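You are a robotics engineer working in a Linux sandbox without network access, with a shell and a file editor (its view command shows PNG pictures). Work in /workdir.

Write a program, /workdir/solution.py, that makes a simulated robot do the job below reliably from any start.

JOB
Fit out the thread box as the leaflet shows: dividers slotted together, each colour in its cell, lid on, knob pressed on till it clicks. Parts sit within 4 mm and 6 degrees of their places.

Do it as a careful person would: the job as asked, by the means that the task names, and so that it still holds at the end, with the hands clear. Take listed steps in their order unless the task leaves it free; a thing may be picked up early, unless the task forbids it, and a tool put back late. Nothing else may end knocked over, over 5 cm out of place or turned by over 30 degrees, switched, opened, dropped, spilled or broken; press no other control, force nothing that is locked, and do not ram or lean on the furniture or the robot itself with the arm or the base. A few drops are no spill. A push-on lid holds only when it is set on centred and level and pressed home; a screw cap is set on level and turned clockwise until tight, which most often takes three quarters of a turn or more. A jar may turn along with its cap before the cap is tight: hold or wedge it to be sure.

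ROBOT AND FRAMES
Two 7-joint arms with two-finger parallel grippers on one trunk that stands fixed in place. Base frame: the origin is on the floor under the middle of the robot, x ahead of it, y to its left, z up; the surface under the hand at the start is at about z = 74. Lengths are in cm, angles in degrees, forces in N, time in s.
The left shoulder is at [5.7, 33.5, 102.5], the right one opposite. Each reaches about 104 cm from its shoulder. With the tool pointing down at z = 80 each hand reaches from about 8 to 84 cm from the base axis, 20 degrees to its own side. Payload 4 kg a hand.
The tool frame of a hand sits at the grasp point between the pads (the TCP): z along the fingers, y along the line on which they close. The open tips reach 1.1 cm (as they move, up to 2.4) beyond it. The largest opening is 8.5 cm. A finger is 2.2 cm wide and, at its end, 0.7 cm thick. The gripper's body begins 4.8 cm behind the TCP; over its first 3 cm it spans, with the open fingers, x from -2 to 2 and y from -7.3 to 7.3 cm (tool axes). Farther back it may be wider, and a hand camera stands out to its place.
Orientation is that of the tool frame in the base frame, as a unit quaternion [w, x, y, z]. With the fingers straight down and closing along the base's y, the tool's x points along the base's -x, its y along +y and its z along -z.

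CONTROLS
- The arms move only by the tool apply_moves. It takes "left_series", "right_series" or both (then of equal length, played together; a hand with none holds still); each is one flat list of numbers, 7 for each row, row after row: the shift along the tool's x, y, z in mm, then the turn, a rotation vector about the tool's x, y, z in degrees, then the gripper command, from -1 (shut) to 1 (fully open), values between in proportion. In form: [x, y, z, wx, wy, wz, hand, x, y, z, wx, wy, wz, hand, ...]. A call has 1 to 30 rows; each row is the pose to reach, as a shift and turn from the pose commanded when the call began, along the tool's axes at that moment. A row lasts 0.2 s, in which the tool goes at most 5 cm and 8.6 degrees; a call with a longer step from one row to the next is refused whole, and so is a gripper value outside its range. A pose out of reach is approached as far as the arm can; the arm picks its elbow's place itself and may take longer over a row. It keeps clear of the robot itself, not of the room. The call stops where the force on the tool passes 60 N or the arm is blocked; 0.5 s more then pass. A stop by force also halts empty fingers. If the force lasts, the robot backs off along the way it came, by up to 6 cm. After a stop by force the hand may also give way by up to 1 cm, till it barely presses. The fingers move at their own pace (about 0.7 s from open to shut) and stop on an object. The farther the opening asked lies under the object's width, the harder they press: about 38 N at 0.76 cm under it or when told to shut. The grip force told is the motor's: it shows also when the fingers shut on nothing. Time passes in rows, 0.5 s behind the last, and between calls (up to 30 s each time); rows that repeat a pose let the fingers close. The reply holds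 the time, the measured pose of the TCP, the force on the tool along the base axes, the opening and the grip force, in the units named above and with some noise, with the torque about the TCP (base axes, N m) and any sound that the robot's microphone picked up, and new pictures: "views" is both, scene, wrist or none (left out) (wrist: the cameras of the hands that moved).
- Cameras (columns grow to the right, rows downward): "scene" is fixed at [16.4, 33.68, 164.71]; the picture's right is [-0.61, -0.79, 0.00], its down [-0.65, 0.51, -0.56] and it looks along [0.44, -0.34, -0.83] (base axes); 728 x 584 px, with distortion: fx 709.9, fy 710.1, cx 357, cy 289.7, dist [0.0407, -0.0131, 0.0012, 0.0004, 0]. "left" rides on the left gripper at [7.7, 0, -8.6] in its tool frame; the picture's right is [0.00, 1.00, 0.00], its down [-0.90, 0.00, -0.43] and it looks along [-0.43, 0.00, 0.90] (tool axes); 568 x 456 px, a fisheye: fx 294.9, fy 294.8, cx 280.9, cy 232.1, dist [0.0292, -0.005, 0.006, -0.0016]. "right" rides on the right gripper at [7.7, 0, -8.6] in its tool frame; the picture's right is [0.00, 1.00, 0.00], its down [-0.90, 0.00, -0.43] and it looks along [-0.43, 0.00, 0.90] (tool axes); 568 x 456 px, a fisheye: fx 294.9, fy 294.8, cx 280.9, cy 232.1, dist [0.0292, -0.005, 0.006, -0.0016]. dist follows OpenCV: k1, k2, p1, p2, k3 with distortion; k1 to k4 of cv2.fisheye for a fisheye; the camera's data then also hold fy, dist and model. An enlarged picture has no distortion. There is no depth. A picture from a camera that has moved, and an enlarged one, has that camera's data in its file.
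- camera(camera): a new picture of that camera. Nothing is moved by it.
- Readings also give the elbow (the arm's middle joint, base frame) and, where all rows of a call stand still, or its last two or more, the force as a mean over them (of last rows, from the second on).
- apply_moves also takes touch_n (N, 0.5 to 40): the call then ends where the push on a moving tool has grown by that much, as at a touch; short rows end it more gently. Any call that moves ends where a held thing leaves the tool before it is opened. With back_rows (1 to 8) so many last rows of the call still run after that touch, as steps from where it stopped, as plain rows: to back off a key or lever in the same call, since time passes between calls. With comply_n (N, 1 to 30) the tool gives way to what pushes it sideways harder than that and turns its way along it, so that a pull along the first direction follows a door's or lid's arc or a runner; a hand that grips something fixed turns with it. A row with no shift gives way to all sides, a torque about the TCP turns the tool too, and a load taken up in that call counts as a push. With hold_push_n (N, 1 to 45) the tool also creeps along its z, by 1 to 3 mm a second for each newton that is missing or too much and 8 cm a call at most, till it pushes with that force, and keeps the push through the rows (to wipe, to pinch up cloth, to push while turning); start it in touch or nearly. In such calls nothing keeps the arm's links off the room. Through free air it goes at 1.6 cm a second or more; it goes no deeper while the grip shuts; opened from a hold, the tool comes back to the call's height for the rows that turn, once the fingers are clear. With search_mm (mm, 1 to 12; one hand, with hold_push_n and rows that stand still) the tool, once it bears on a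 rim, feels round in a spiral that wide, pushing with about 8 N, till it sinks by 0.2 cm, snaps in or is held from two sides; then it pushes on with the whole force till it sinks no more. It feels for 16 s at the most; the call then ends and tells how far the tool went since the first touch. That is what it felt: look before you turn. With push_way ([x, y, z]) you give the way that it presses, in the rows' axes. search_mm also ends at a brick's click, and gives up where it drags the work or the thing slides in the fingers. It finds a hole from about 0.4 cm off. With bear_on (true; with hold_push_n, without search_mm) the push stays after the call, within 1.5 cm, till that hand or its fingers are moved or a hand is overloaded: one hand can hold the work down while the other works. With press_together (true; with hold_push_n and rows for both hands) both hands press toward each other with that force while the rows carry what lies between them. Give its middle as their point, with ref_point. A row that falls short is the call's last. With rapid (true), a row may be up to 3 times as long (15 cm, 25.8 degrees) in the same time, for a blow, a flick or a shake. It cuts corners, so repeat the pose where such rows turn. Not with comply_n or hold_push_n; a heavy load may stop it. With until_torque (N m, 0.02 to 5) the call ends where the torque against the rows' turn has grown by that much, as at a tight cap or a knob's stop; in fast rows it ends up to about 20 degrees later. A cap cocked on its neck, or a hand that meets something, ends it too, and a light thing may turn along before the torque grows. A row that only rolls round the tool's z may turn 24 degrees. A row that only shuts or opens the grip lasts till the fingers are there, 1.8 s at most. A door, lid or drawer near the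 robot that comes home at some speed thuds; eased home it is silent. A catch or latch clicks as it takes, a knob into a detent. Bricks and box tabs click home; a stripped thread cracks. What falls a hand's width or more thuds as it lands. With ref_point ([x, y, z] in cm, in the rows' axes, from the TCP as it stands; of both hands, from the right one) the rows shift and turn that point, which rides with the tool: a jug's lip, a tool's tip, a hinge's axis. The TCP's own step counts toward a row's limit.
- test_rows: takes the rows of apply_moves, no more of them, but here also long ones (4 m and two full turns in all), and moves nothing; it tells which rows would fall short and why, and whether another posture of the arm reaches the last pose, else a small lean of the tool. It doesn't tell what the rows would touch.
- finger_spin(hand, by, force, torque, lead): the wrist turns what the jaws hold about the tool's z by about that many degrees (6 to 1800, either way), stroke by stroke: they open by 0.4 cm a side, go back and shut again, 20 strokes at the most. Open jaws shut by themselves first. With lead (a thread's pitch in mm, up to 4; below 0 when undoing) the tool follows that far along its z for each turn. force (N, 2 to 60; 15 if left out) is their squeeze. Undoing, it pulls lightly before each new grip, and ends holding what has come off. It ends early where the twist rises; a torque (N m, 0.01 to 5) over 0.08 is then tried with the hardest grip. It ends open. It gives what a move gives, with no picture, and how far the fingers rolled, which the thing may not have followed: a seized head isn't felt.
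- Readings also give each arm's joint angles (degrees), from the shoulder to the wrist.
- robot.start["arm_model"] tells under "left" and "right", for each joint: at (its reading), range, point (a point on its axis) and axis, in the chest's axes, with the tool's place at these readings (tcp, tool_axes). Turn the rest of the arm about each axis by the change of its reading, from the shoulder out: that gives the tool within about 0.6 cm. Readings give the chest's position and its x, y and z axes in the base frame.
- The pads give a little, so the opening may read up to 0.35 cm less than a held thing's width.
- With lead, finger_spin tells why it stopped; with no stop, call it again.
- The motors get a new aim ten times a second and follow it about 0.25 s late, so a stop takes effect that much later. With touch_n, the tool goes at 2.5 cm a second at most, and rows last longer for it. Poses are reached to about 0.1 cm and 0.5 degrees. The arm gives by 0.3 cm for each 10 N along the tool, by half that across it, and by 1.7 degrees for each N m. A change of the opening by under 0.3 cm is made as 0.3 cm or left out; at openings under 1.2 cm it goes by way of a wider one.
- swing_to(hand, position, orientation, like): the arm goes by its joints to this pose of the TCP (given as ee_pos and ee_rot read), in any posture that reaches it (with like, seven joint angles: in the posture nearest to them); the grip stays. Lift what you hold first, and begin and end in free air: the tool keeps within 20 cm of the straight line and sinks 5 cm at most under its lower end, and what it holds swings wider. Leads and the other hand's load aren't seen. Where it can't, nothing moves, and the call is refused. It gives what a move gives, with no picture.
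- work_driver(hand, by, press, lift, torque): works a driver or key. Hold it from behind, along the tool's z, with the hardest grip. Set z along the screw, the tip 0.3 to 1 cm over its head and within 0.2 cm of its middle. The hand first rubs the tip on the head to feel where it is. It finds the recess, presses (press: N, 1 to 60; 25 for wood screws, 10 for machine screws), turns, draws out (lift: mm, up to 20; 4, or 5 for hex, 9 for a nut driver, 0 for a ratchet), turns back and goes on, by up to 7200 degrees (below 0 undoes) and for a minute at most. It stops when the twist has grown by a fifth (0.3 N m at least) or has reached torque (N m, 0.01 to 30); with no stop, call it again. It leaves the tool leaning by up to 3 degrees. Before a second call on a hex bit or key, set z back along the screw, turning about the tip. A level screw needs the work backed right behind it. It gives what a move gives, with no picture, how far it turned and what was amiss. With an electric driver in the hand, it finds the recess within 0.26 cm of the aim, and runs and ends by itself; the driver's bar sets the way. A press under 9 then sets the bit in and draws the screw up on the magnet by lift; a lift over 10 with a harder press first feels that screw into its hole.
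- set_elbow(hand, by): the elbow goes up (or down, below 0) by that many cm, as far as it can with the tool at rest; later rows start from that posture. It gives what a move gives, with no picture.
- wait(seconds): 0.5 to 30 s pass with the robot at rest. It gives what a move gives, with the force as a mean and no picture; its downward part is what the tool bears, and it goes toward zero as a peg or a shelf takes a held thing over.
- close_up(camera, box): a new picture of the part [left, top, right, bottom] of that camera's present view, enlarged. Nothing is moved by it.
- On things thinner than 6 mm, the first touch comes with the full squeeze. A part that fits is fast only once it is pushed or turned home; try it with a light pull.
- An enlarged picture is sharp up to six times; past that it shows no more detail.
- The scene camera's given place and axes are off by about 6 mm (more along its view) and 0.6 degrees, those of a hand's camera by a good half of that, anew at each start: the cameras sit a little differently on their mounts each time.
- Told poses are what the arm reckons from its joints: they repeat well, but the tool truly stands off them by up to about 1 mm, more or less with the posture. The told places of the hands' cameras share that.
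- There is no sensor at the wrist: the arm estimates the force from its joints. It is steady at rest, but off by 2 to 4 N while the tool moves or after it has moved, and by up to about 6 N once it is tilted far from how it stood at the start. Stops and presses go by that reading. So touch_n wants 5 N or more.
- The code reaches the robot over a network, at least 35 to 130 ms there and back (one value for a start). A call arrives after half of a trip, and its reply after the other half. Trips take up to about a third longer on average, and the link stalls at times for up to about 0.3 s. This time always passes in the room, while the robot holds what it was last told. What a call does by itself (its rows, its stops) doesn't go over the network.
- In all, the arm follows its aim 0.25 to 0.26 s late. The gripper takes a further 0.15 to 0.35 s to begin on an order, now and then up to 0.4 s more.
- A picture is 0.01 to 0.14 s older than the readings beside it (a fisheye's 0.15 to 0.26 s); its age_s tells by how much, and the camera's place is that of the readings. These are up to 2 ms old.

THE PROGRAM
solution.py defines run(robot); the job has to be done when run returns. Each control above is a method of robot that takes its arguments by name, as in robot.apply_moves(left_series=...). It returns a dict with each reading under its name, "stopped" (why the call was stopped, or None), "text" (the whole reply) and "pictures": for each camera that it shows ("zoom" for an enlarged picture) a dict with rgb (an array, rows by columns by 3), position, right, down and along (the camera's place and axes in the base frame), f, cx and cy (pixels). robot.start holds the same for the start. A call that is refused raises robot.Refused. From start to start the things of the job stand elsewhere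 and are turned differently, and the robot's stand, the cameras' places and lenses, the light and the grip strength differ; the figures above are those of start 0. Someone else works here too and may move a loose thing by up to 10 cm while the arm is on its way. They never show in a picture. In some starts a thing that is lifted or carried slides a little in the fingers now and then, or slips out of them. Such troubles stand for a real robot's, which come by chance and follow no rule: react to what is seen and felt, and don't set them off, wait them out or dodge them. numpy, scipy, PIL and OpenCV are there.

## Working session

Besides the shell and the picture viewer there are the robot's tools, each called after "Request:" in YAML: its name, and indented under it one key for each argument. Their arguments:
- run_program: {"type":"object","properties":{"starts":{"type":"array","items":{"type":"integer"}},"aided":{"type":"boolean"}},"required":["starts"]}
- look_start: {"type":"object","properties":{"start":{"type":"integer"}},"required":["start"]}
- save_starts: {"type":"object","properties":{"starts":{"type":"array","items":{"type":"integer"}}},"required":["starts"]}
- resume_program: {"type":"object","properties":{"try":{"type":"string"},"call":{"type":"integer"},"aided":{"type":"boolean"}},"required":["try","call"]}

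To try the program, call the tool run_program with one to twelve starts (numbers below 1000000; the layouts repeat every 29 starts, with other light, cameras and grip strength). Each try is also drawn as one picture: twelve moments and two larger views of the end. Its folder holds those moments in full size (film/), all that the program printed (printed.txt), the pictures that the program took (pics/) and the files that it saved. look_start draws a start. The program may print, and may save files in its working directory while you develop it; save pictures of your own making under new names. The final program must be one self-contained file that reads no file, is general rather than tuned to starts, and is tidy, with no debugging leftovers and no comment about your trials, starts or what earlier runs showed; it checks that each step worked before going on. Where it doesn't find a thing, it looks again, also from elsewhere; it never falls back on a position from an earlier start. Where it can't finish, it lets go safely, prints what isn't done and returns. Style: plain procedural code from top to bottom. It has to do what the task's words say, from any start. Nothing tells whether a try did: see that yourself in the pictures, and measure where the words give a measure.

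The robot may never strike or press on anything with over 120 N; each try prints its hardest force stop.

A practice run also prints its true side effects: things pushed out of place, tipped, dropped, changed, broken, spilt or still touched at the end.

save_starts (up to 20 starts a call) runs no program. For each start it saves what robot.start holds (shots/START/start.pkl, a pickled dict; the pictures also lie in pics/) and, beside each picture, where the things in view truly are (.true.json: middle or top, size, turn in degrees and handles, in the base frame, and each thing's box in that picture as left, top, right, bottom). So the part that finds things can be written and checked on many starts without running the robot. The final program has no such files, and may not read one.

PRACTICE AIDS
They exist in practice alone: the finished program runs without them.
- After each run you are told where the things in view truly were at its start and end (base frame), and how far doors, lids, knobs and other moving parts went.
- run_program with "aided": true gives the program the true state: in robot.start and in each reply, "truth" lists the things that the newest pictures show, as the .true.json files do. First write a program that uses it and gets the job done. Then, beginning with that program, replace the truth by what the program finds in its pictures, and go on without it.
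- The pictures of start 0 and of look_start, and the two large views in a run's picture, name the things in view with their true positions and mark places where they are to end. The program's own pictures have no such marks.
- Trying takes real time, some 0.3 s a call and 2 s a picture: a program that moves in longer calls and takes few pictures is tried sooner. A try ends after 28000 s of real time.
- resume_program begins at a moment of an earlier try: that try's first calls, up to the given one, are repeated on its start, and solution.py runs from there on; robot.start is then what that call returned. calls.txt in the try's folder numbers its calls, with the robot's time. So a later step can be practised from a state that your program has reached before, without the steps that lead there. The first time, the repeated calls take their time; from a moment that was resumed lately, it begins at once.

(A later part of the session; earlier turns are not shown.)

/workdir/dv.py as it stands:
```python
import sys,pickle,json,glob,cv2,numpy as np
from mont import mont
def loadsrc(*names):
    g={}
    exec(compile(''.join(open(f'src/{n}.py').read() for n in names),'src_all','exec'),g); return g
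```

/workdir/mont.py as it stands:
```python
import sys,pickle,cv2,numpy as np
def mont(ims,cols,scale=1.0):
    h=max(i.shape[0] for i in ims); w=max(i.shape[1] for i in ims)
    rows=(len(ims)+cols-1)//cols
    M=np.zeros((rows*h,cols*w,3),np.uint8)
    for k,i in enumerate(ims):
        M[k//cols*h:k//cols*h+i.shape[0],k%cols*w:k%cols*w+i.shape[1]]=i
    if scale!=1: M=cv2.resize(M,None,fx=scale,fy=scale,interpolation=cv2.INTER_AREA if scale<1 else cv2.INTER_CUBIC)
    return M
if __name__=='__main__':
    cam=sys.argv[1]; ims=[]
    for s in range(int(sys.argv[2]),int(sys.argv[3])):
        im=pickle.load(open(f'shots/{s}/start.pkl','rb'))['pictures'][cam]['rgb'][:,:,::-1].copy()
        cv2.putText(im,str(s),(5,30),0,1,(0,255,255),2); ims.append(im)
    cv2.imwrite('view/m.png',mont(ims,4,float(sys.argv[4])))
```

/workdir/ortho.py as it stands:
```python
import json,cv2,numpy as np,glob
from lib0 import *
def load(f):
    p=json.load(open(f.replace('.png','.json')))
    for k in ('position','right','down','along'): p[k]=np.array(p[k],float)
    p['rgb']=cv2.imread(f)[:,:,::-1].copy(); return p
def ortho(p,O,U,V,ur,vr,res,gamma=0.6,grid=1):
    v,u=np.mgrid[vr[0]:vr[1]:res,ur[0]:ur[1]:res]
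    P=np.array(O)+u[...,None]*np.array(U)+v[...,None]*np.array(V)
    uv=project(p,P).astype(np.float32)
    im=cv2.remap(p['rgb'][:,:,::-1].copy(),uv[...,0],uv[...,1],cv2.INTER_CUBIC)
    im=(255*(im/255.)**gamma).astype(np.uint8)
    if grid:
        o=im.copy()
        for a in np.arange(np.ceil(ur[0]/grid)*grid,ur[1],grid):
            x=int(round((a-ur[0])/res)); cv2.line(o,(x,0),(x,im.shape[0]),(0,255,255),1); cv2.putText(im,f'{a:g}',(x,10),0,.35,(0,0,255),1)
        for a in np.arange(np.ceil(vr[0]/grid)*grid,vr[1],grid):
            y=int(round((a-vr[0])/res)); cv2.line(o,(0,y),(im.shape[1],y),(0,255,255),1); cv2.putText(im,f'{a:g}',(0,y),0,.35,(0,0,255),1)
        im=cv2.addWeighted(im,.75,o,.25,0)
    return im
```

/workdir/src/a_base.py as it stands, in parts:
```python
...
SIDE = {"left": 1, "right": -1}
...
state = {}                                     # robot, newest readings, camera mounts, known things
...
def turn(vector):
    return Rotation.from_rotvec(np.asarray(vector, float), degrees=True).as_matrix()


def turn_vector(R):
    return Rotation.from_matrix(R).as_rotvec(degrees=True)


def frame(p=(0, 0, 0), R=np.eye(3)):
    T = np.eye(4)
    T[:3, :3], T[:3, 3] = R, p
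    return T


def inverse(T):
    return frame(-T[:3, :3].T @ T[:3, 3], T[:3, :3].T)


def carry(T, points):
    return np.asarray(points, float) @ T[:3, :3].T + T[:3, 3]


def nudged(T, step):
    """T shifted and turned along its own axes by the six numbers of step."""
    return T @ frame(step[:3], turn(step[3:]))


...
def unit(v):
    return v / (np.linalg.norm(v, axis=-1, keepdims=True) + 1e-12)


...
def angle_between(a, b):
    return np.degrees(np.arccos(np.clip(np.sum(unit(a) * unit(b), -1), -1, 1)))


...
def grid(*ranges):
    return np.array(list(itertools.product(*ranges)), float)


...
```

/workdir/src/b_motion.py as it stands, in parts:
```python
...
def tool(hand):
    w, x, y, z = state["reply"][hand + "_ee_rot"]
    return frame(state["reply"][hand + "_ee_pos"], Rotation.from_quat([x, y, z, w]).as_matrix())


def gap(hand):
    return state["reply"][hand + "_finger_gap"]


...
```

View /workdir/view/m.png

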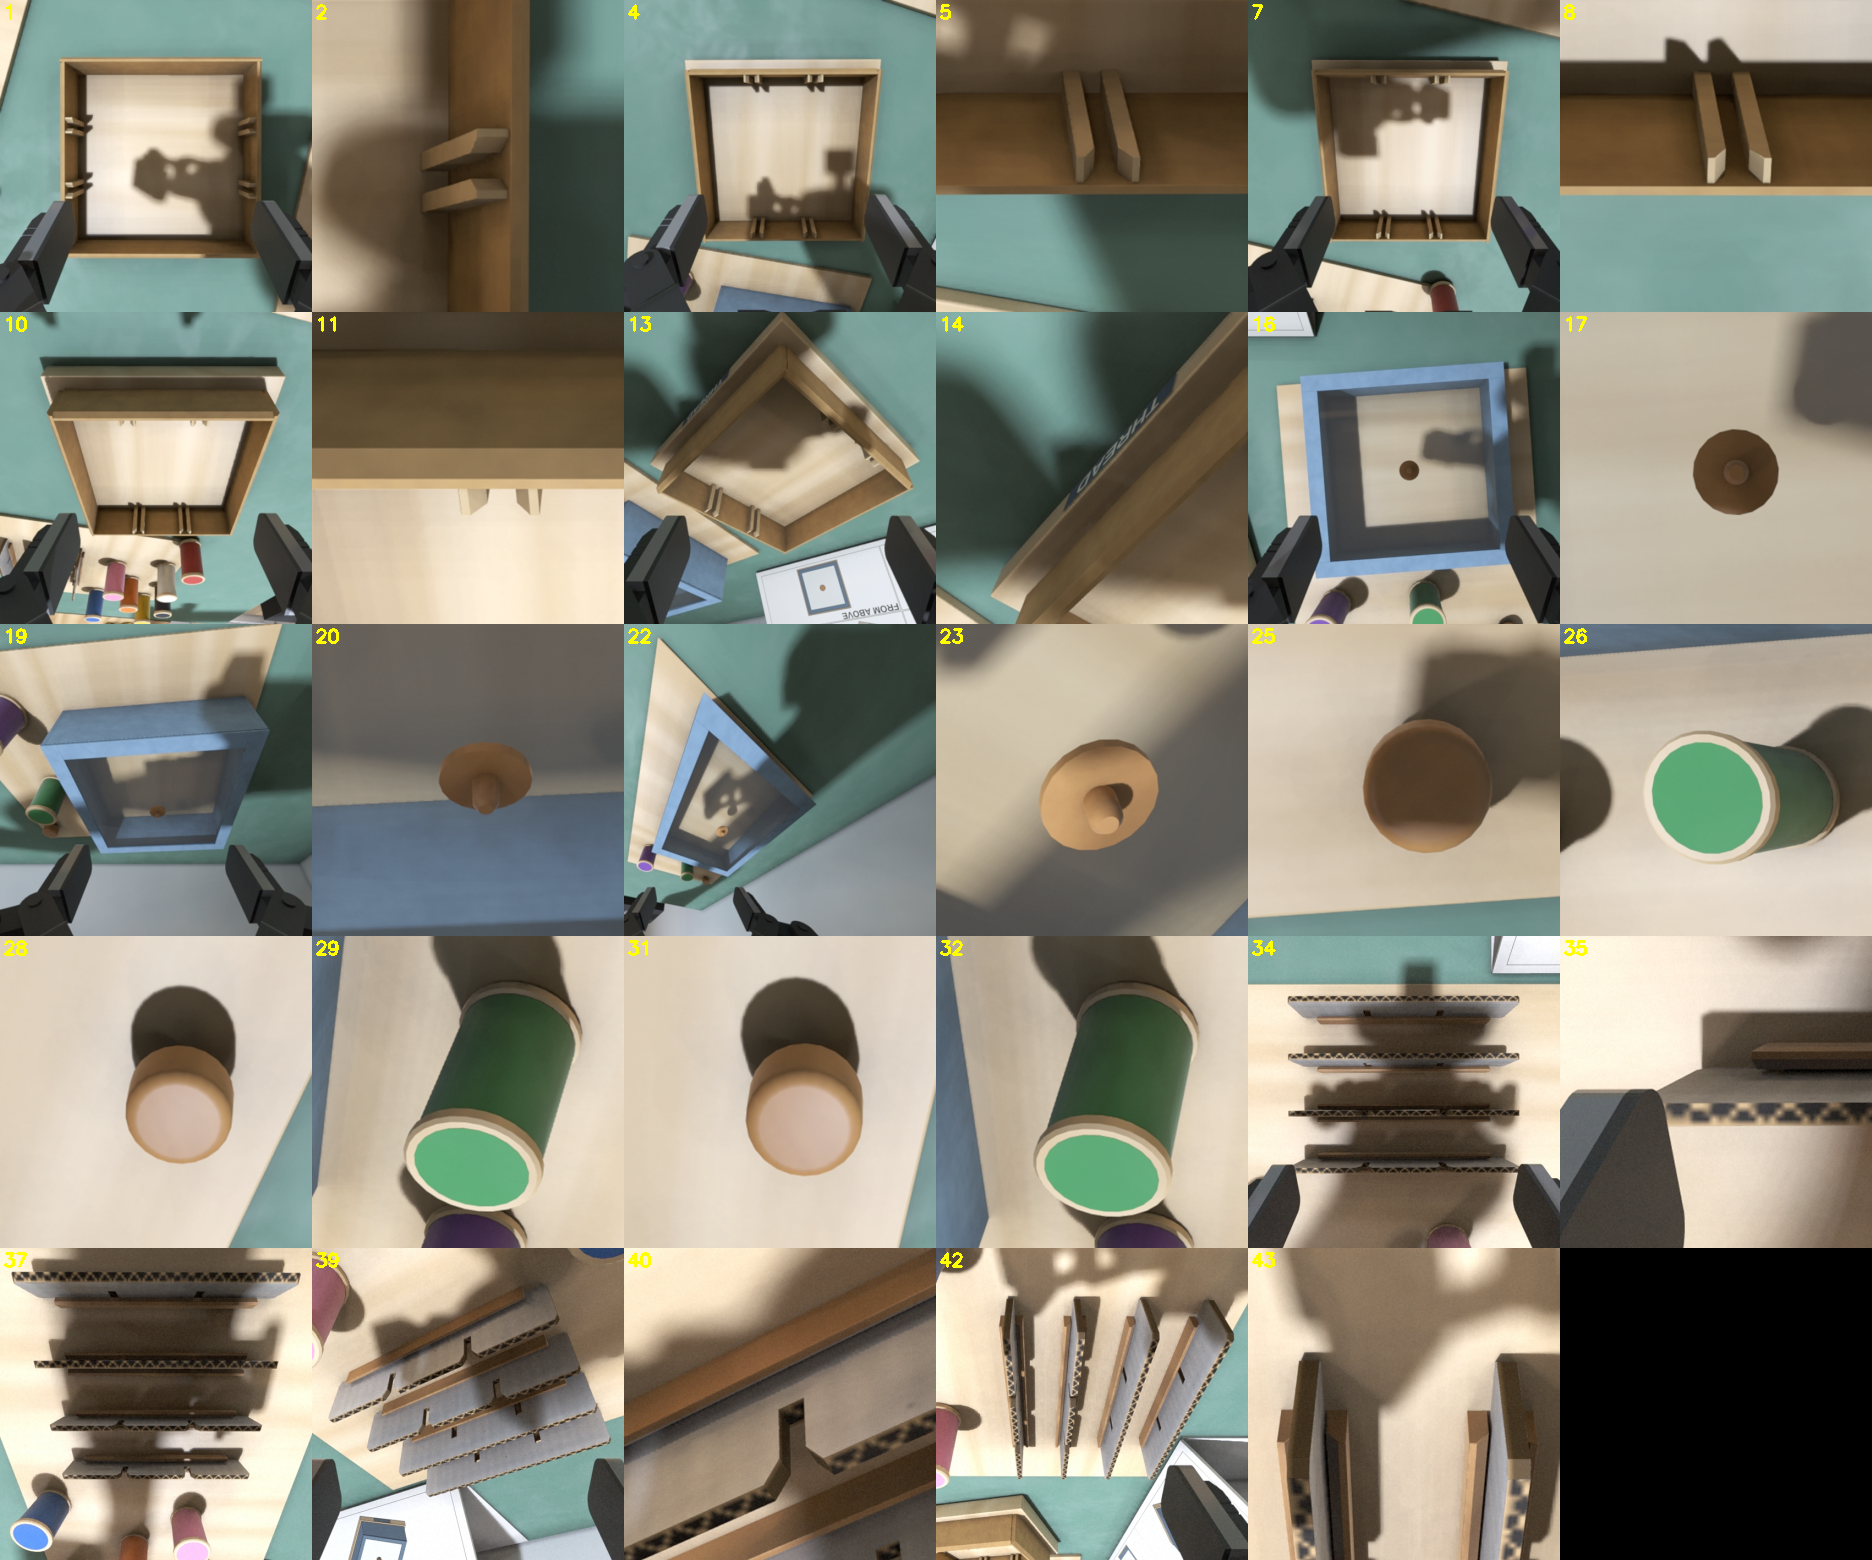

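```bash
cd /workdir; cat > src/c_shapes.py <<'E'

# ---------------------------------------------------------------- shapes
# A solid is (pose, half sizes, is_cylinder); an edge sample is a point followed by its direction.

def block(middle, half):
    return frame(middle), np.array(half, float), False


def drum(radius, low, high):
    return frame((0, 0, (low + high) / 2)), np.array([radius, radius, (high - low) / 2]), True


def link(a, b, half_width, half_thickness):
    a, b = np.array(a, float), np.array(b, float)
    along = unit(b - a)
    axes = np.stack([X, np.cross(along, X), along], 1)
    return frame((a + b) / 2, axes), np.array([half_width, half_thickness, np.linalg.norm(b - a) / 2 + 0.6]), False


def line(a, b, spacing=0.5):
    a, b = np.array(a, float), np.array(b, float)
    count = max(1, round(np.linalg.norm(b - a) / spacing))
    shares = (np.arange(count)[:, None] + 0.5) / count
    return np.hstack([a + shares * (b - a), np.tile(unit(b - a), (count, 1))])


def outline(corners, spacing=0.5):
    return np.vstack([line(a, b, spacing) for a, b in zip(corners, np.roll(corners, -1, 0))])


def square(half, z, spacing=0.6):
    return outline([(half, half, z), (-half, half, z), (-half, -half, z), (half, -half, z)], spacing)


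def circle(radius, z, count=32):
    a = np.linspace(0, 2 * np.pi, count, endpoint=False)
    return np.stack([radius * np.cos(a), radius * np.sin(a), z + 0 * a, -np.sin(a), np.cos(a), 0 * a], 1)


def tip_reach(opening):
    """How far the fingertips stand beyond the TCP."""
    return 0.94 * np.sqrt(5.7 ** 2 - (opening / 2 - 0.5) ** 2) - 2.93


def hand_solids(opening):
    tip, half = tip_reach(opening), opening / 2
    solids = [block((0, 0, -6), (2, 3, 1.3)), drum(4.1, -16, -7), drum(4.3, -34, -16), block((-4.4, 0, -10.4), (1.3, 2, 2.2)),
              block((8.2, 0, -10.4), (1.9, 1.5, 1.3)), block((5.7, 0, -15), (2.4, 4.8, 2.8))]
    for s in (1, -1):
        solids += [block((0, s * (half + 0.35), tip - 1.88), (1.1, 0.35, 1.88)),
                   block((0, s * (half + 1.05), tip - 2.6), (0.73, 0.35, 1.95)),
                   link((0, s * 1.3, -8), (0, s * (half + 0.8), tip - 4.8), 2.0, 0.7),
                   link((0, s * (half + 1), tip - 4.9), (0, s * (half + 2.7), tip - 5.1), 0.75, 0.6),
                   link((0, s * (half + 2.7), tip - 5.1), (0, s * (6.1 + 0.08 * opening), -6.6 - 0.28 * opening), 0.75, 0.65)]
    return solids


def placed(solids, T):
    return [(T @ pose, half, is_cylinder) for pose, half, is_cylinder in solids]


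def distance_to(solids, points):
    """Signed distance from each point to the nearest solid."""
    nearest = np.full(points.shape[:-1], 99.0)
    for pose, half, is_cylinder in solids:
        out = abs(carry(inverse(pose), points))
        if is_cylinder:
            out[..., 0], out[..., 1] = np.hypot(out[..., 0], out[..., 1]), -9
        out -= half
        nearest = np.minimum(nearest, np.linalg.norm(np.maximum(out, 0), axis=-1) + np.minimum(out.max(-1), 0))
    return nearest


def hidden(solids, eye, points, margin):
    """Which points the solids, grown by margin, hide from the eye."""
    hit = np.zeros(len(points), bool)
    with np.errstate(all="ignore"):
        for pose, half, is_cylinder in solids:
            back, half = inverse(pose), half + margin
            a = carry(back, points)
            d = carry(back, eye) - a
            near, far = -half / abs(d) - a / d, half / abs(d) - a / d
            if is_cylinder:
                dd, ad = (d[:, :2] ** 2).sum(1), (a * d)[:, :2].sum(1)
                root = np.sqrt(ad ** 2 - dd * ((a[:, :2] ** 2).sum(1) - half[0] ** 2))
                near[:, :2], far[:, :2] = ((-ad - root) / dd)[:, None], ((root - ad) / dd)[:, None]
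            hit |= np.maximum(near.max(1), 0) < np.minimum(far.min(1), 1)
    return hit

E
cat > m1.py <<'E'
# quick mount calibration from reel discs with true places, then rectified views for measuring
from dv import *
g=loadsrc('a_base','b_motion','c_shapes'); globals().update(g)
from scipy.optimize import least_squares
S=pickle.load(open('runs/008_start0/log.pkl','rb')); G=pickle.load(open('runs/011_start0/log.pkl','rb'))
def told(p): return frame(p['position'],np.stack([p['right'],p['down'],p['along']],1))
for l in S[::2]: M=inverse(l['tool'])@told(l['pic']); print(l['hand'],np.round(M[:3,3],3),np.round(M[:3,2],4),np.round(M[:3,0],4))
for l in G[:3]: print(l.get('box'),{k:v for k,v in l['pic'].items() if k!='rgb'})
E
python3 m1.py; python3 - <<'E'
import pickle,json,cv2,numpy as np
from ortho import *
from mont import mont
ims=[]
for s in (1,4,5,6,9,12,15,17,20,27):
    p=pickle.load(open(f'shots/{s}/start.pkl','rb'))['pictures']['scene']
    im=ortho(p,[0,0,74],[0,1,0],[1,0,0],(-85,85),(10,115),.45,grid=10); cv2.putText(im,str(s),(30,30),0,.7,(0,255,255),2); ims.append(im)
cv2.imwrite('view/m.png',mont(ims,5))
E
```

```text
left [ 7.832 -0.033 -8.716] [-4.293e-01 -1.000e-04  9.031e-01] [0.e+00 1.e+00 2.e-04]
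left [ 7.641  0.058 -8.754] [-4.314e-01 -6.000e-04  9.022e-01] [-0.e+00  1.e+00  7.e-04]
left [ 7.805 -0.06  -8.758] [-4.291e-01 -8.000e-04  9.033e-01] [-1.3e-03  1.0e+00  2.0e-04]
right [ 7.633  0.11  -8.627] [-4.300e-01 -5.000e-04  9.028e-01] [-1.8e-03  1.0e+00 -3.0e-04]
right [ 7.756 -0.113 -8.633] [-4.296e-01  5.000e-04  9.031e-01] [-0.0026  1.     -0.0017]
None {'position': array([ 63.03,  -8.02, 100.88]), 'right': array([ 0.2734, -0.9619, -0.0039]), 'down': array([-0.9619, -0.2734,  0.0064]), 'along': array([-0.0071,  0.002 , -1.    ]), 'f': 294.9, 'cx': 280.9, 'cy': 232.1, 'fy': 294.8, 'dist': array([ 0.0292, -0.005 ,  0.006 , -0.0016]), 'model': 'fisheye', 'age_s': 0.213}
[134, 83, 428, 377] {'position': array([ 63.03,  -8.02, 100.88]), 'right': array([ 0.2734, -0.9619, -0.0039]), 'down': array([-0.9619, -0.2734,  0.0064]), 'along': array([-0.0071,  0.002 , -1.    ]), 'f': 480.0, 'cx': 283.5, 'cy': 288.6, 'age_s': 0.189}
[346, 164, 409, 227] {'position': array([ 63.03,  -8.02, 100.88]), 'right': array([ 0.2734, -0.9619, -0.0039]), 'down': array([-0.9619, -0.2734,  0.0064]), 'along': array([-0.0071,  0.002 , -1.    ]), 'f': 2118.9, 'cx': -451.3, 'cy': 566.8, 'age_s': 0.2}
```

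View /workdir/view/m.png

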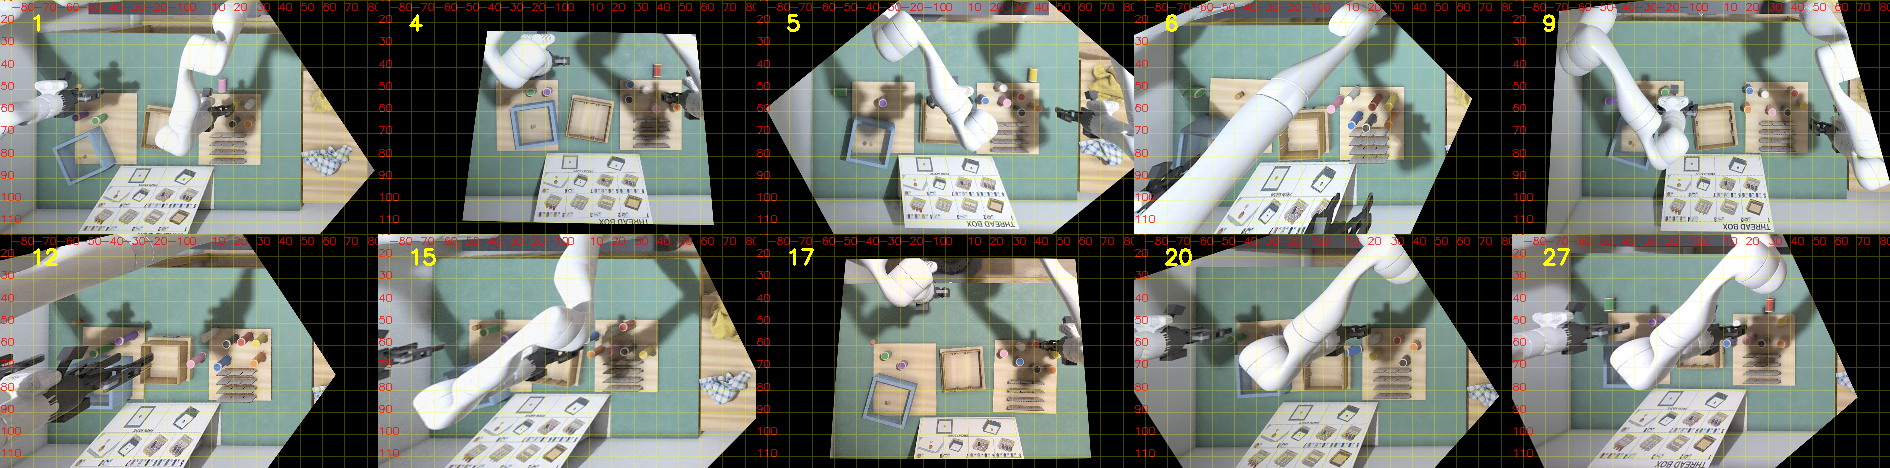

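```bash
cd /workdir; cat > src/d_vision.py <<'E'

# ---------------------------------------------------------------- pictures

def picture_from(data, hand):
    """A picture with its camera's data, and the hand's pose and opening when it was taken."""
    told = frame(data["position"], np.stack([data["right"], data["down"], data["along"]], 1))
    return dict(hand=hand, told=told, tool=tool(hand), opening=gap(hand), rgb=data["rgb"].astype(np.float32),
                focal=np.array([data["f"], data.get("fy", data["f"])]), middle=np.array([data["cx"], data["cy"]]),
                fisheye=data["dist"] if data.get("model") == "fisheye" else None)


def camera_pose(picture):
    return picture["told"] @ state["mount"][picture["hand"]]


def lens(picture, points):
    """Pixel places of points given in the camera's frame."""
    depth = np.maximum(points[..., 2:], 1e-3)
    if picture["fisheye"] is None:
        return points[..., :2] / depth * picture["focal"] + picture["middle"]
    off = np.linalg.norm(points[..., :2], axis=-1, keepdims=True) + 1e-9
    angle = np.arctan2(off, depth)
    bent = angle * np.polyval([*picture["fisheye"][::-1], 1], angle ** 2)
    return points[..., :2] * bent / off * picture["focal"] + picture["middle"]


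def project(picture, points):
    return lens(picture, carry(inverse(camera_pose(picture)), points))


def inside(picture, pixels, border=4):
    height, width = picture["rgb"].shape[:2]
    within = (pixels > border).all(-1) & (pixels < [width - 1 - border, height - 1 - border]).all(-1)
    if picture["fisheye"] is not None:
        within &= np.linalg.norm((pixels - picture["middle"]) / picture["focal"], axis=-1) < 1.05
    return within


def sample(image, pixels):
    flat = np.atleast_3d(pixels).astype(np.float32) if pixels.ndim == 3 else pixels[None].astype(np.float32)
    values = cv2.remap(image, flat[..., 0], flat[..., 1], cv2.INTER_LINEAR, borderMode=cv2.BORDER_REPLICATE)
    return values if pixels.ndim == 3 else values[0]


def seen(picture, points, solids):
    """Which points the picture shows, given the hand in front of it and these solids."""
    eye = camera_pose(picture)[:3, 3]
    fingers = [solid for solid in hand_solids(picture["opening"]) if solid[0][0, 3] < 5]
    return (inside(picture, project(picture, points)) & ~hidden(solids, eye, points, -0.03)
            & ~hidden(placed(fingers, picture["tool"]), eye, points, 0.2))


def across(picture, edges):
    """Pixel places of edge samples, and the unit normals of the edges there."""
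    pixels = project(picture, edges[..., :3])
    along = unit(project(picture, edges[..., :3] + 0.02 * edges[..., 3:]) - pixels)
    return pixels, np.stack([-along[..., 1], along[..., 0]], -1)


def nearest_edges(picture, pixels, normals, reach):
    """For each sample: the offset along its normal to the likeliest edge, and how clear that edge is (0 to 1)."""
    offsets = np.arange(-reach - 1.5, reach + 1.6, 0.5)
    spots = pixels[:, None] + offsets[:, None] * normals[:, None]
    along = np.stack([normals[:, 1], -normals[:, 0]], -1)[:, None]
    colours = sum(sample(picture["rgb"], spots + k * along) for k in (-1.5, -0.5, 0.5, 1.5)) / 4
    slope = np.linalg.norm(colours[:, 3:] + colours[:, 2:-1] - colours[:, 1:-2] - colours[:, :-3], axis=-1) / 2
    offsets = offsets[:-3] + 0.75
    contrast = slope / (colours.mean((1, 2))[:, None] + 40)
    peak = (slope[:, 1:-1] >= slope[:, :-2]) & (slope[:, 1:-1] > slope[:, 2:])
    merit = peak * np.sqrt(contrast[:, 1:-1]) * np.exp(-(offsets[1:-1] / reach) ** 2)
    rows, best = np.arange(len(pixels)), merit.argmax(1) + 1
    before, at, after = slope[rows, best - 1], slope[rows, best], slope[rows, best + 1]
    fine = np.clip(0.25 * (after - before) / (2 * at - before - after + 1e-6), -0.25, 0.25)
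    clear = contrast[rows, best] ** 2
    return offsets[best] + fine, peak.any(1) * clear / (clear + 0.06 ** 2)

E
cat > m2.py <<'E'
from dv import *
g=loadsrc('a_base','b_motion','c_shapes','d_vision'); globals().update(g)
from scipy.optimize import least_squares
S=pickle.load(open('runs/008_start0/log.pkl','rb')); G=pickle.load(open('runs/011_start0/log.pkl','rb'))
LENS=frame((7.7,0,-8.6),np.array([[0,1,0],[-0.9028,0,-0.43],[-0.43,0,0.9028]]).T)
def mk(l,mode=0):
    g['tool']=lambda h:l['tool']; g['gap']=lambda h:l['gap']
    p=picture_from(l['pic'],l['hand'])
    if mode: p['told'][:3,3]=l['tool'][:3,3]+p['told'][:3,:3]@LENS[:3,:3].T@LENS[:3,3]
    return p
TR={t['name']:t for l in S for t in l['truth']}
def calib(hand,mode):
    P=[mk(l,mode) for l in S+G if l['hand']==hand and l['pic'].get('model')]
    C=np.array([t['centre'] for n,t in TR.items() if 'reel' in n])+[0,0,2.9]
    x=np.r_[np.zeros(6),1.42,np.zeros(len(C)*2),0]
    for reach in (6,4,3,2,1.5,1.5):
        state['mount']={hand:nudged(np.eye(4),x[:6])}; obs=[]
        for p in P:
            for i,c in enumerate(C):
                if np.linalg.norm(p['told'][:3,3]-c)>42 or angle_between(p['told'][:3,3]-c,Z)>50: continue
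                e=circle(x[6],0); e[:,:3]+=c+[*x[7+2*i:9+2*i],x[-1]]
                if not seen(p,e[:,:3],[]).all(): continue
                u,n=across(p,e); o,w=nearest_edges(p,u,n,reach); obs.append((p,i,u+o[:,None]*n,n,w))
        def f(x):
            state['mount']={hand:nudged(np.eye(4),x[:6])}
            return np.concatenate([((project(p,circle(x[6],0)[:,:3]+C[i]+[*x[7+2*i:9+2*i],x[-1]])-u)*n).sum(1)*w for p,i,u,n,w in obs]+[x[7:-1]*.1,x[-1:]*100])
        r=least_squares(f,x,loss='cauchy',f_scale=.5); x=r.x
    print(hand,mode,len(obs),'mount',np.round(x[:6],3),'r',round(x[6],3),'mad',np.round(np.median(abs(r.fun)),3),'off',np.round(x[7:-1].reshape(-1,2),2).tolist())
    return x[:6]
if __name__=='__main__':
    M={}
    for hand in SIDE:
        for mode in (1,0): M[hand,mode]=calib(hand,mode)
    pickle.dump(M,open('m0.pkl','wb'))
E
python3 m2.py
```

```text
left 1 38 mount [-0.163 -0.032  0.403 -0.05   0.398 -0.048] r 1.421 mad 0.167 off [[0.02, 0.02], [0.0, 0.06], [-0.03, 0.04], [-0.0, -0.0], [-0.03, 0.06], [0.0, 0.0], [-0.0, 0.01], [0.02, 0.02], [-0.02, 0.04]]
left 0 38 mount [-0.037  0.044  0.387  0.139  0.165  0.035] r 1.589 mad 0.399 off [[0.2, 0.1], [-0.01, -0.05], [0.15, -0.06], [0.0, -0.0], [0.11, -0.04], [-0.0, 0.0], [0.19, -0.01], [-0.09, 0.11], [0.19, -0.06]]
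right 1 17 mount [-0.338 -0.057 -0.323 -0.253  0.038 -0.076] r 1.41 mad 0.161 off [[0.16, 0.01], [-0.0, -0.0], [0.0, -0.0], [0.08, -0.08], [0.0, -0.0], [0.06, -0.04], [0.0, -0.0], [0.12, 0.3], [-0.0, 0.0]]
right 0 17 mount [-0.349 -0.126 -0.398 -0.59   0.18   0.297] r 1.549 mad 0.361 off [[-0.02, 0.17], [-0.0, -0.0], [0.0, 0.0], [-0.01, 0.01], [-0.0, 0.0], [0.02, 0.0], [-0.0, 0.0], [0.05, -0.31], [0.0, 0.0]]
```

```bash
cd /workdir; cat > m3.py <<'E'
from m2 import *
import m2
for l in S+G[::3]:
    if l['pic'].get('model'):
        p=mk(l); A=l['tool']@LENS
        print(l['hand'][0],np.round(p['told'][:3,3]-A[:3,3],2),np.round(turn_vector(p['told'][:3,:3]@A[:3,:3].T),2),end=' | ')
print()
mk0=mk
def mk2(l,mode):
    p=mk0(l); p['told']=l['tool']@LENS; return p
m2.mk=mk2
for h in SIDE: calib(h,2)
E
python3 m3.py
```

```text
l [0.08 0.03 0.15] [ 0.01 -0.04  0.01] | l [0.07 0.01 0.16] [ 0.03 -0.05 -0.02] | l [0.07 0.02 0.16] [-0.09 -0.04 -0.  ] | l [0.04 0.05 0.18] [ 0.04 -0.01 -0.06] | l [0.05 0.05 0.19] [ 0.02 -0.07 -0.06] | r [-0.16  0.06  0.04] [-0.08 -0.05  0.05] | r [-0.12  0.06  0.03] [-0.    0.02 -0.1 ] | r [-0.13  0.07  0.07] [-0.   -0.06 -0.03] | r [-0.11  0.07  0.03] [ 0.02 -0.1  -0.15] | r [-0.16  0.01  0.05] [ 0.07 -0.01 -0.1 ] | r [-0.16  0.03  0.03] [ 0.   -0.   -0.08] | r [-0.12  0.02  0.05] [-0.01  0.05 -0.11] | r [-0.12  0.1   0.06] [-0.1   0.03 -0.05] | r [-0.11  0.08  0.03] [ 0.03 -0.11  0.04] | r [-0.14 -0.    0.04] [ 0.01 -0.1  -0.06] | r [-0.15  0.06  0.03] [-0.01  0.1  -0.05] | r [-0.12  0.04  0.06] [ 0.02 -0.04 -0.12] | r [-0.17  0.07  0.05] [-0.02  0.03 -0.03] | r [-0.13  0.04  0.02] [-0.03  0.11  0.02] | r [-0.14  0.07  0.03] [-0.08  0.05  0.07] | r [-0.14  0.07  0.06] [ 0.02 -0.1  -0.05] | l [0.07 0.03 0.15] [-0.04 -0.03  0.01] | l [0.07 0.05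 0.19] [-0.06  0.   -0.1 ] | 
left 2 38 mount [-0.176 -0.106  0.446 -0.153  0.407 -0.022] r 1.421 mad 0.174 off [[0.01, 0.02], [-0.01, 0.06], [-0.04, 0.05], [0.0, 0.0], [-0.04, 0.05], [0.0, 0.0], [-0.01, 0.01], [0.0, 0.05], [-0.03, 0.05]]
right 2 17 mount [-0.363 -0.002 -0.35  -0.171  0.098 -0.013] r 1.41 mad 0.197 off [[0.14, 0.01], [0.0, -0.0], [-0.0, 0.0], [0.07, -0.08], [0.0, -0.0], [0.05, -0.03], [-0.0, 0.0], [0.1, 0.19], [0.0, 0.0]]
```

```bash
cd /workdir; cat > m4.py <<'E'
from m2 import *
M=pickle.load(open('m0.pkl','rb')); state['mount']={h:nudged(np.eye(4),M[h,1]) for h in SIDE}
PG=[mk(l,1) for l in G]
def overlay(p,E,solids,sc=1,gam=.7):
    im=(255*(p['rgb'][:,:,::-1]/255)**gam).astype(np.uint8); im=cv2.resize(im,None,fx=sc,fy=sc,interpolation=cv2.INTER_CUBIC)
    v=seen(p,E[:,:3],solids)
    for u in project(p,E[v,:3]): cv2.circle(im,tuple(np.round(((u+.5)*sc-.5)*16).astype(int).tolist()),12,(0,0,255),-1,cv2.LINE_AA,4)
    return im
def world(T,E): return np.hstack([carry(T,E[:,:3]),E[:,3:]@T[:3,:3].T])
def fitdims(model,d0,T0,idx,reaches,free=(0,1,2,5)):
    keys=list(d0); x=np.r_[np.zeros(len(free)),[d0[k] for k in keys]]; x0=x.copy(); nf=len(free)
    def build(x,eye):
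        s=np.zeros(6); s[list(free)]=x[:nf]; T=nudged(T0,s); E,so=model(dict(zip(keys,x[nf:])),carry(inverse(T),eye)); return world(T,E),placed(so,T),T
    for rc in reaches:
        obs=[]
        for i in idx:
            p=PG[i]; eye=camera_pose(p)[:3,3]; E,so,T=build(x,eye); v=seen(p,E[:,:3],so)
            if v.sum()==0: continue
            u,n=across(p,E[v]); sc=p['focal'][0]/np.linalg.norm(eye-T[:3,3]); o,w=nearest_edges(p,u,n,max(1.5,round(rc*sc))); obs.append((p,eye,v,u+o[:,None]*n,n,w/sc*20))
        f=lambda x:np.concatenate([((project(p,build(x,eye)[0][v,:3])-u)*n).sum(1)*w for p,eye,v,u,n,w in obs]+[(x-x0)*.3])
        r=least_squares(f,x,loss='cauchy',f_scale=.4,max_nfev=12); x=r.x
    print(np.round(x[:nf],3),{k:round(float(v),3) for k,v in zip(keys,x[nf:])},'mad',np.median(abs(r.fun)))
    return lambda i,**k: overlay(PG[i],*build(x,camera_pose(PG[i])[:3,3])[:2],**k)
def L(a,b,n): 
    a,b=np.array(a,float),np.array(b,float); s=(np.arange(n)[:,None]+.5)/n; return np.hstack([a+s*(b-a),np.tile(unit(b-a),(n,1))])
def SQ(h,z,n=24):
    c=[(h,h,z),(-h,h,z),(-h,-h,z),(h,-h,z)]; return np.vstack([L(c[i],c[(i+1)%4],n) for i in range(4)])
def sil(r,z0,z1,eye,n=8):
    a=np.arctan2(eye[1],eye[0]); b=np.arccos(min(1,r/np.hypot(*eye[:2])))
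    return np.vstack([L((r*np.cos(a+s*b),r*np.sin(a+s*b),z0),(r*np.cos(a+s*b),r*np.sin(a+s*b),z1),n) for s in(1,-1)])
def box(d,eye):
    E=[SQ(d['ain'],5.6),SQ(d['atop'],5.6),SQ(d['aout'],d['zc']),SQ(d['ain'],d['zf']),SQ(d['base'],d['zb']),SQ(d['aout'],d['zb']),SQ(d['base'],0)]
    so=[block((0,0,d['zb']/2),(d['base'],d['base'],d['zb']/2))]
    for k in range(4): so+=placed([block(((d['ain']+d['aout'])/2,0,d['zc']/2),((d['aout']-d['ain'])/2,d['aout'],d['zc']/2)),block(((d['ain']+d['atop'])/2,0,2.8),((d['atop']-d['ain'])/2,d['atop'],2.8))],frame(R=turn(Z*90*k)))
    for sx,sy,s in grid((1,-1),(1,-1),(1,-1)):
        P=lambda y,z,x=d['gx']:(sx*x,sy*d['gy']+s*y,z)
        E+=[L(P(d['g0'],d['zf']),P(d['g0'],d['gf']),8),L(P(d['g1'],d['zf']),P(d['g1'],d['gz']),8),L(P(d['g0'],d['gf']),P(d['g2'],d['gz']),4),L(P(d['g1'],d['gz']),P(d['g1'],d['gz'],d['ain']),4),L(P(d['g2'],d['gz']),P(d['g2'],d['gz'],d['ain']),4),L(P(d['g0'],d['gf']),P(d['g0'],d['gf'],d['ain']),4),L(P(d['g1'],d['gz']),P(d['g2'],d['gz']),2)]
    return np.vstack(E),so
def lid(d,eye):
    E=[SQ(d['out'],d['h']),SQ(d['in'],d['h']),SQ(d['out'],0),circle(d['rd'],d['zd'],48),circle(d['rd'],d['zd0'],48),circle(d['rt'],7.2,16),sil(d['rp'],d['zd'],d['zp'],eye),circle(d['rp'],d['zd'],16)]
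    so=[drum(d['rd'],d['zd0'],d['zd']),drum(d['rp'],d['zd'],d['zp'])]
    for k in range(4): so+=placed([block((8.8,0,d['h']/2),(.2,9,d['h']/2)),block(((9+d['in'])/2,0,d['h']-.1),((9-d['in'])/2,9,.1))],frame(R=turn(Z*90*k)))
    return np.vstack(E),so
def reel(d,eye):
    E=[circle(d['rd'],2.9),circle(d['rf'],d['z1']),circle(d['rf'],d['z0']),circle(d['rf'],-d['z0']),circle(d['rb'],-d['z0']),circle(d['rf'],-d['z1']),sil(d['rb'],-2.5,2.5,eye,16)]
    return np.vstack(E),[drum(d['rb'],-2.9,2.9),drum(d['rf'],d['z0'],d['z1']),drum(d['rf'],-d['z1'],-d['z0'])]
def div(d,eye):
    E=[];h=d['t']
    for y in(h,-h):
        for s in(1,-1):
            c=[(0,y,1.8),(d['sx']-d['sm'],y,1.8),(d['sx']-d['sh'],y,d['sz']),(d['sx']-d['sh'],y,d['s0']),(d['sx']+d['sh'],y,d['s0']),(d['sx']+d['sh'],y,d['sz']),(d['sx']+d['sm'],y,1.8),(7.8-d['c'],y,1.8),(7.8,y,1.8-d['c']),(7.8,y,-1.8+d['c'])]
            c=np.array(c)*[s,1,1]; E+=[L(a,b,n) for a,b,n in zip(c,c[1:],(8,5,6,3,6,5,14,3,10))]
    return np.vstack(E),[block((0,0,0),(7.8,h,1.8))]
if __name__=='__main__':
    o=fitdims(box,dict(ain=8.0,atop=8.2,aout=8.4,zc=5.25,zf=1.6,zb=1.6,base=9.5,gx=7.4,gy=2.65,g0=.24,g1=.53,g2=.42,gz=5.3,gf=4.7),frame((63,-8,74),turn(Z*-74)),[1,2,4,5,7,8,10,11,13,14],(.15,.1,.1,.06,.06,.05))
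    o2=fitdims(lid,{'out':9,'in':7.6,'h':6.1,'rd':.9,'zd':6.35,'zd0':6.15,'rt':.17,'rp':.25,'zp':7.0},frame((69.7,-36.3,74.6),turn(Z*-86)),[16,17,19,20,22,23],(.3,.2,.15,.1,.06,.06,.05))
    o3=fitdims(reel,dict(rd=1.42,rf=1.75,z1=2.8,z0=2.6,rb=1.62),frame((55.6,-38,77.5)),[26,29,32],(.12,.1,.06,.06,.05),free=(0,1))
    o4=fitdims(div,dict(t=.2,sx=2.65,sm=.6,sh=.24,sz=1.2,s0=0,c=.25),frame((69.9,23.2,76.4),turn(Z*-90)),[34,35,37,39,40,42],(.12,.1,.06,.06,.05),free=(0,1,5))
    cv2.imwrite('view/m.png',mont([o(8),o(13),o2(20),o2(23),o3(29),o4(40)],3))
E
python3 m4.py
```

```text
[ 0.049  0.025 -0.009 -0.099] {'ain': 8.044, 'atop': 8.116, 'aout': 8.396, 'zc': 5.15, 'zf': 16.801, 'zb': 1.846, 'base': 9.443, 'gx': 7.316, 'gy': 2.708, 'g0': 0.19, 'g1': 0.628, 'g2': 0.461, 'gz': 5.413, 'gf': 4.917} mad 0.2682646110933138
[ 0.096  0.078 -0.118  0.134] {'out': 8.976, 'in': 7.578, 'h': 6.553, 'rd': 0.89, 'zd': 6.442, 'zd0': 6.441, 'rt': 0.25, 'rp': 0.253, 'zp': 7.0} mad 0.2835272284676124
[-0.057  0.009] {'rd': 1.531, 'rf': 1.742, 'z1': 2.651, 'z0': 2.639, 'rb': 1.591} mad 0.2258846698103698
[-0.043  0.021  0.125] {'t': 0.176, 'sx': 2.683, 'sm': 0.47, 'sh': 0.236, 'sz': 1.375, 's0': 0.068, 'c': 0.196} mad 0.376383285973779
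```

View /workdir/view/m.png

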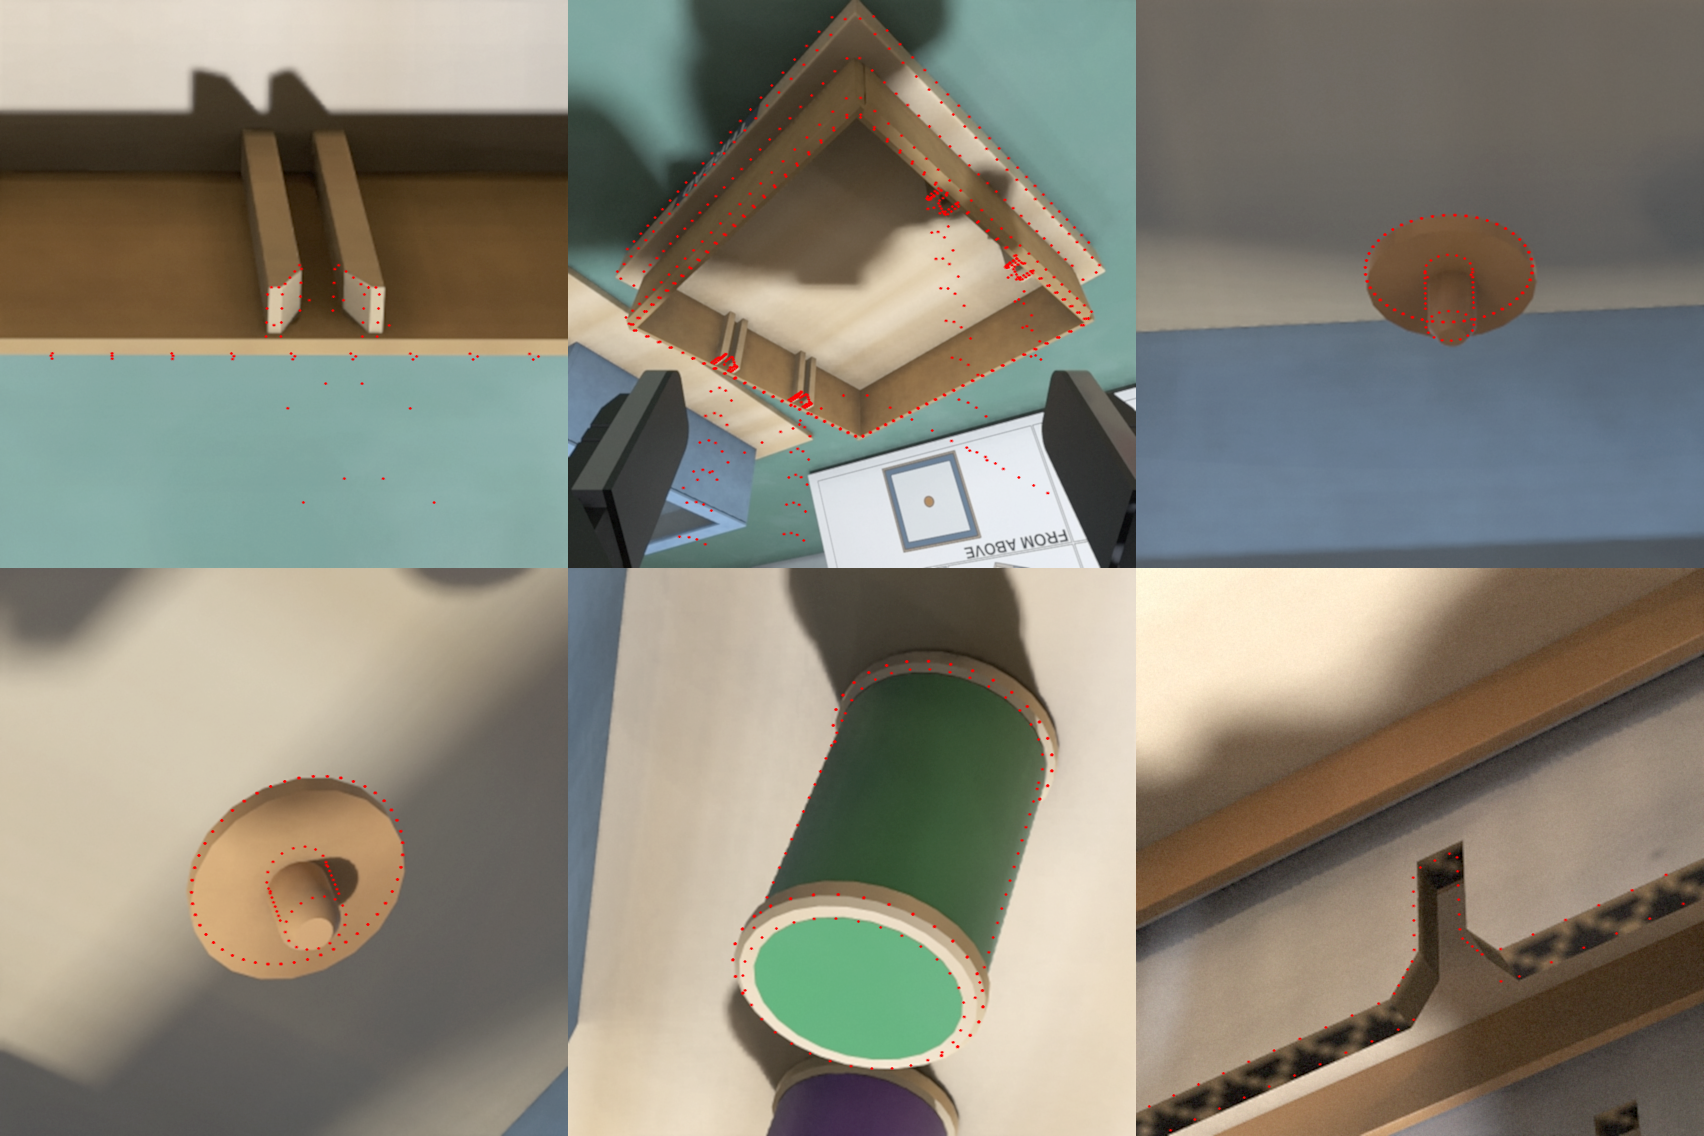

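```bash
cd /workdir; sed -i "s/for l in S+G if l\['hand'\]==hand/for l in S+G[:27]+G[33:] if l['hand']==hand/; s/>42 or/>46 or/" m2.py; python3 m2.py | grep ' 1 '; cat > m5.py <<'E'
from m4 import *
def rect(i,T,O,U,V,ur,vr,res,grid_=.2,gam=.7):
    p=PG[i]; v,u=np.mgrid[vr[1]:vr[0]:-res,ur[0]:ur[1]:res]
    P=carry(T,np.array(O)+u[...,None]*np.array(U)+v[...,None]*np.array(V))
    im=sample(p['rgb'],project(p,P))[:,:,::-1]; im=(255*(im/im.max())**gam).astype(np.uint8).copy(); o=im.copy()
    for a in np.arange(np.ceil(ur[0]/grid_)*grid_,ur[1],grid_):
        x=int(round((a-ur[0])/res)); cv2.line(o,(x,0),(x,im.shape[0]),(255,255,0),1); cv2.putText(im,f'{a:.1f}',(x-10,10),0,.35,(0,0,255),1)
    for a in np.arange(np.ceil(vr[0]/grid_)*grid_,vr[1],grid_):
        y=int(round((vr[1]-a)/res)); cv2.line(o,(0,y),(im.shape[1],y),(255,255,0),1); cv2.putText(im,f'{a:.1f}',(0,y+3),0,.35,(0,0,255),1)
    return cv2.addWeighted(im,.7,o,.3,0)
if __name__=='__main__':
    B=frame((63,-8,74),turn(Z*-74)); 
    o=fitdims(lambda d,e:box({**d,'zf':d['zb'],'aout':8.4,'ain':8.0},e),dict(atop=8.15,zc=5.2,zb=1.7,base=9.5,gx=7.35,gy=2.7,g0=.24,g1=.62,g2=.46,gz=5.3,gf=4.8),B,[1,2,4,5,7,8,10,11,13,14],(.1,.1,.06,.06,.05))
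    o2=fitdims(lid,{'out':9,'in':7.6,'h':6.5,'rd':.9,'zd':6.6,'zd0':6.4,'rt':.17,'rp':.25,'zp':7.1},frame((69.7,-36.3,74.6),turn(Z*-86)),[16,17,19,20,22,23],(.15,.1,.06,.06,.05),free=(0,1,5))
    D=frame((69.9,23.2,76.4),turn(Z*-90))
    cv2.imwrite('view/m.png',mont([o(8),o(5),o2(20),o2(23),rect(40,D,(0,-.2,0),X,Z,(-4.2,-1.2),(-.6,2.2),.0053),rect(39,D,(0,-.2,0),X,Z,(-8.2,-3),(-2.2,2.2),.0092,.4)],3))
E
python3 m5.py
```

```text
left 1 38 mount [-0.163 -0.032  0.403 -0.05   0.398 -0.048] r 1.421 mad 0.167 off [[0.02, 0.02], [0.0, 0.06], [-0.03, 0.04], [-0.0, -0.0], [-0.03, 0.06], [0.0, 0.0], [-0.0, 0.01], [0.02, 0.02], [-0.02, 0.04]]
right 1 16 mount [-0.335 -0.072 -0.295 -0.255  0.043 -0.099] r 1.411 mad 0.128 off [[0.16, 0.01], [-0.0, -0.0], [0.0, -0.0], [0.09, -0.08], [0.0, -0.0], [0.06, -0.04], [0.21, -0.52], [0.12, 0.29], [-0.0, 0.0]]
[0.054 0.031 0.    0.127] {'atop': 8.122, 'zc': 5.13, 'zb': 1.79, 'base': 9.43, 'gx': 7.299, 'gy': 2.711, 'g0': 0.242, 'g1': 0.653, 'g2': 0.5, 'gz': 5.4, 'gf': 5.119} mad 0.38263748120496066
[0.102 0.092 0.183] {'out': 8.973, 'in': 7.577, 'h': 6.408, 'rd': 0.885, 'zd': 6.48, 'zd0': 6.288, 'rt': 0.144, 'rp': 0.253, 'zp': 7.11} mad 0.2669431251176143
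```

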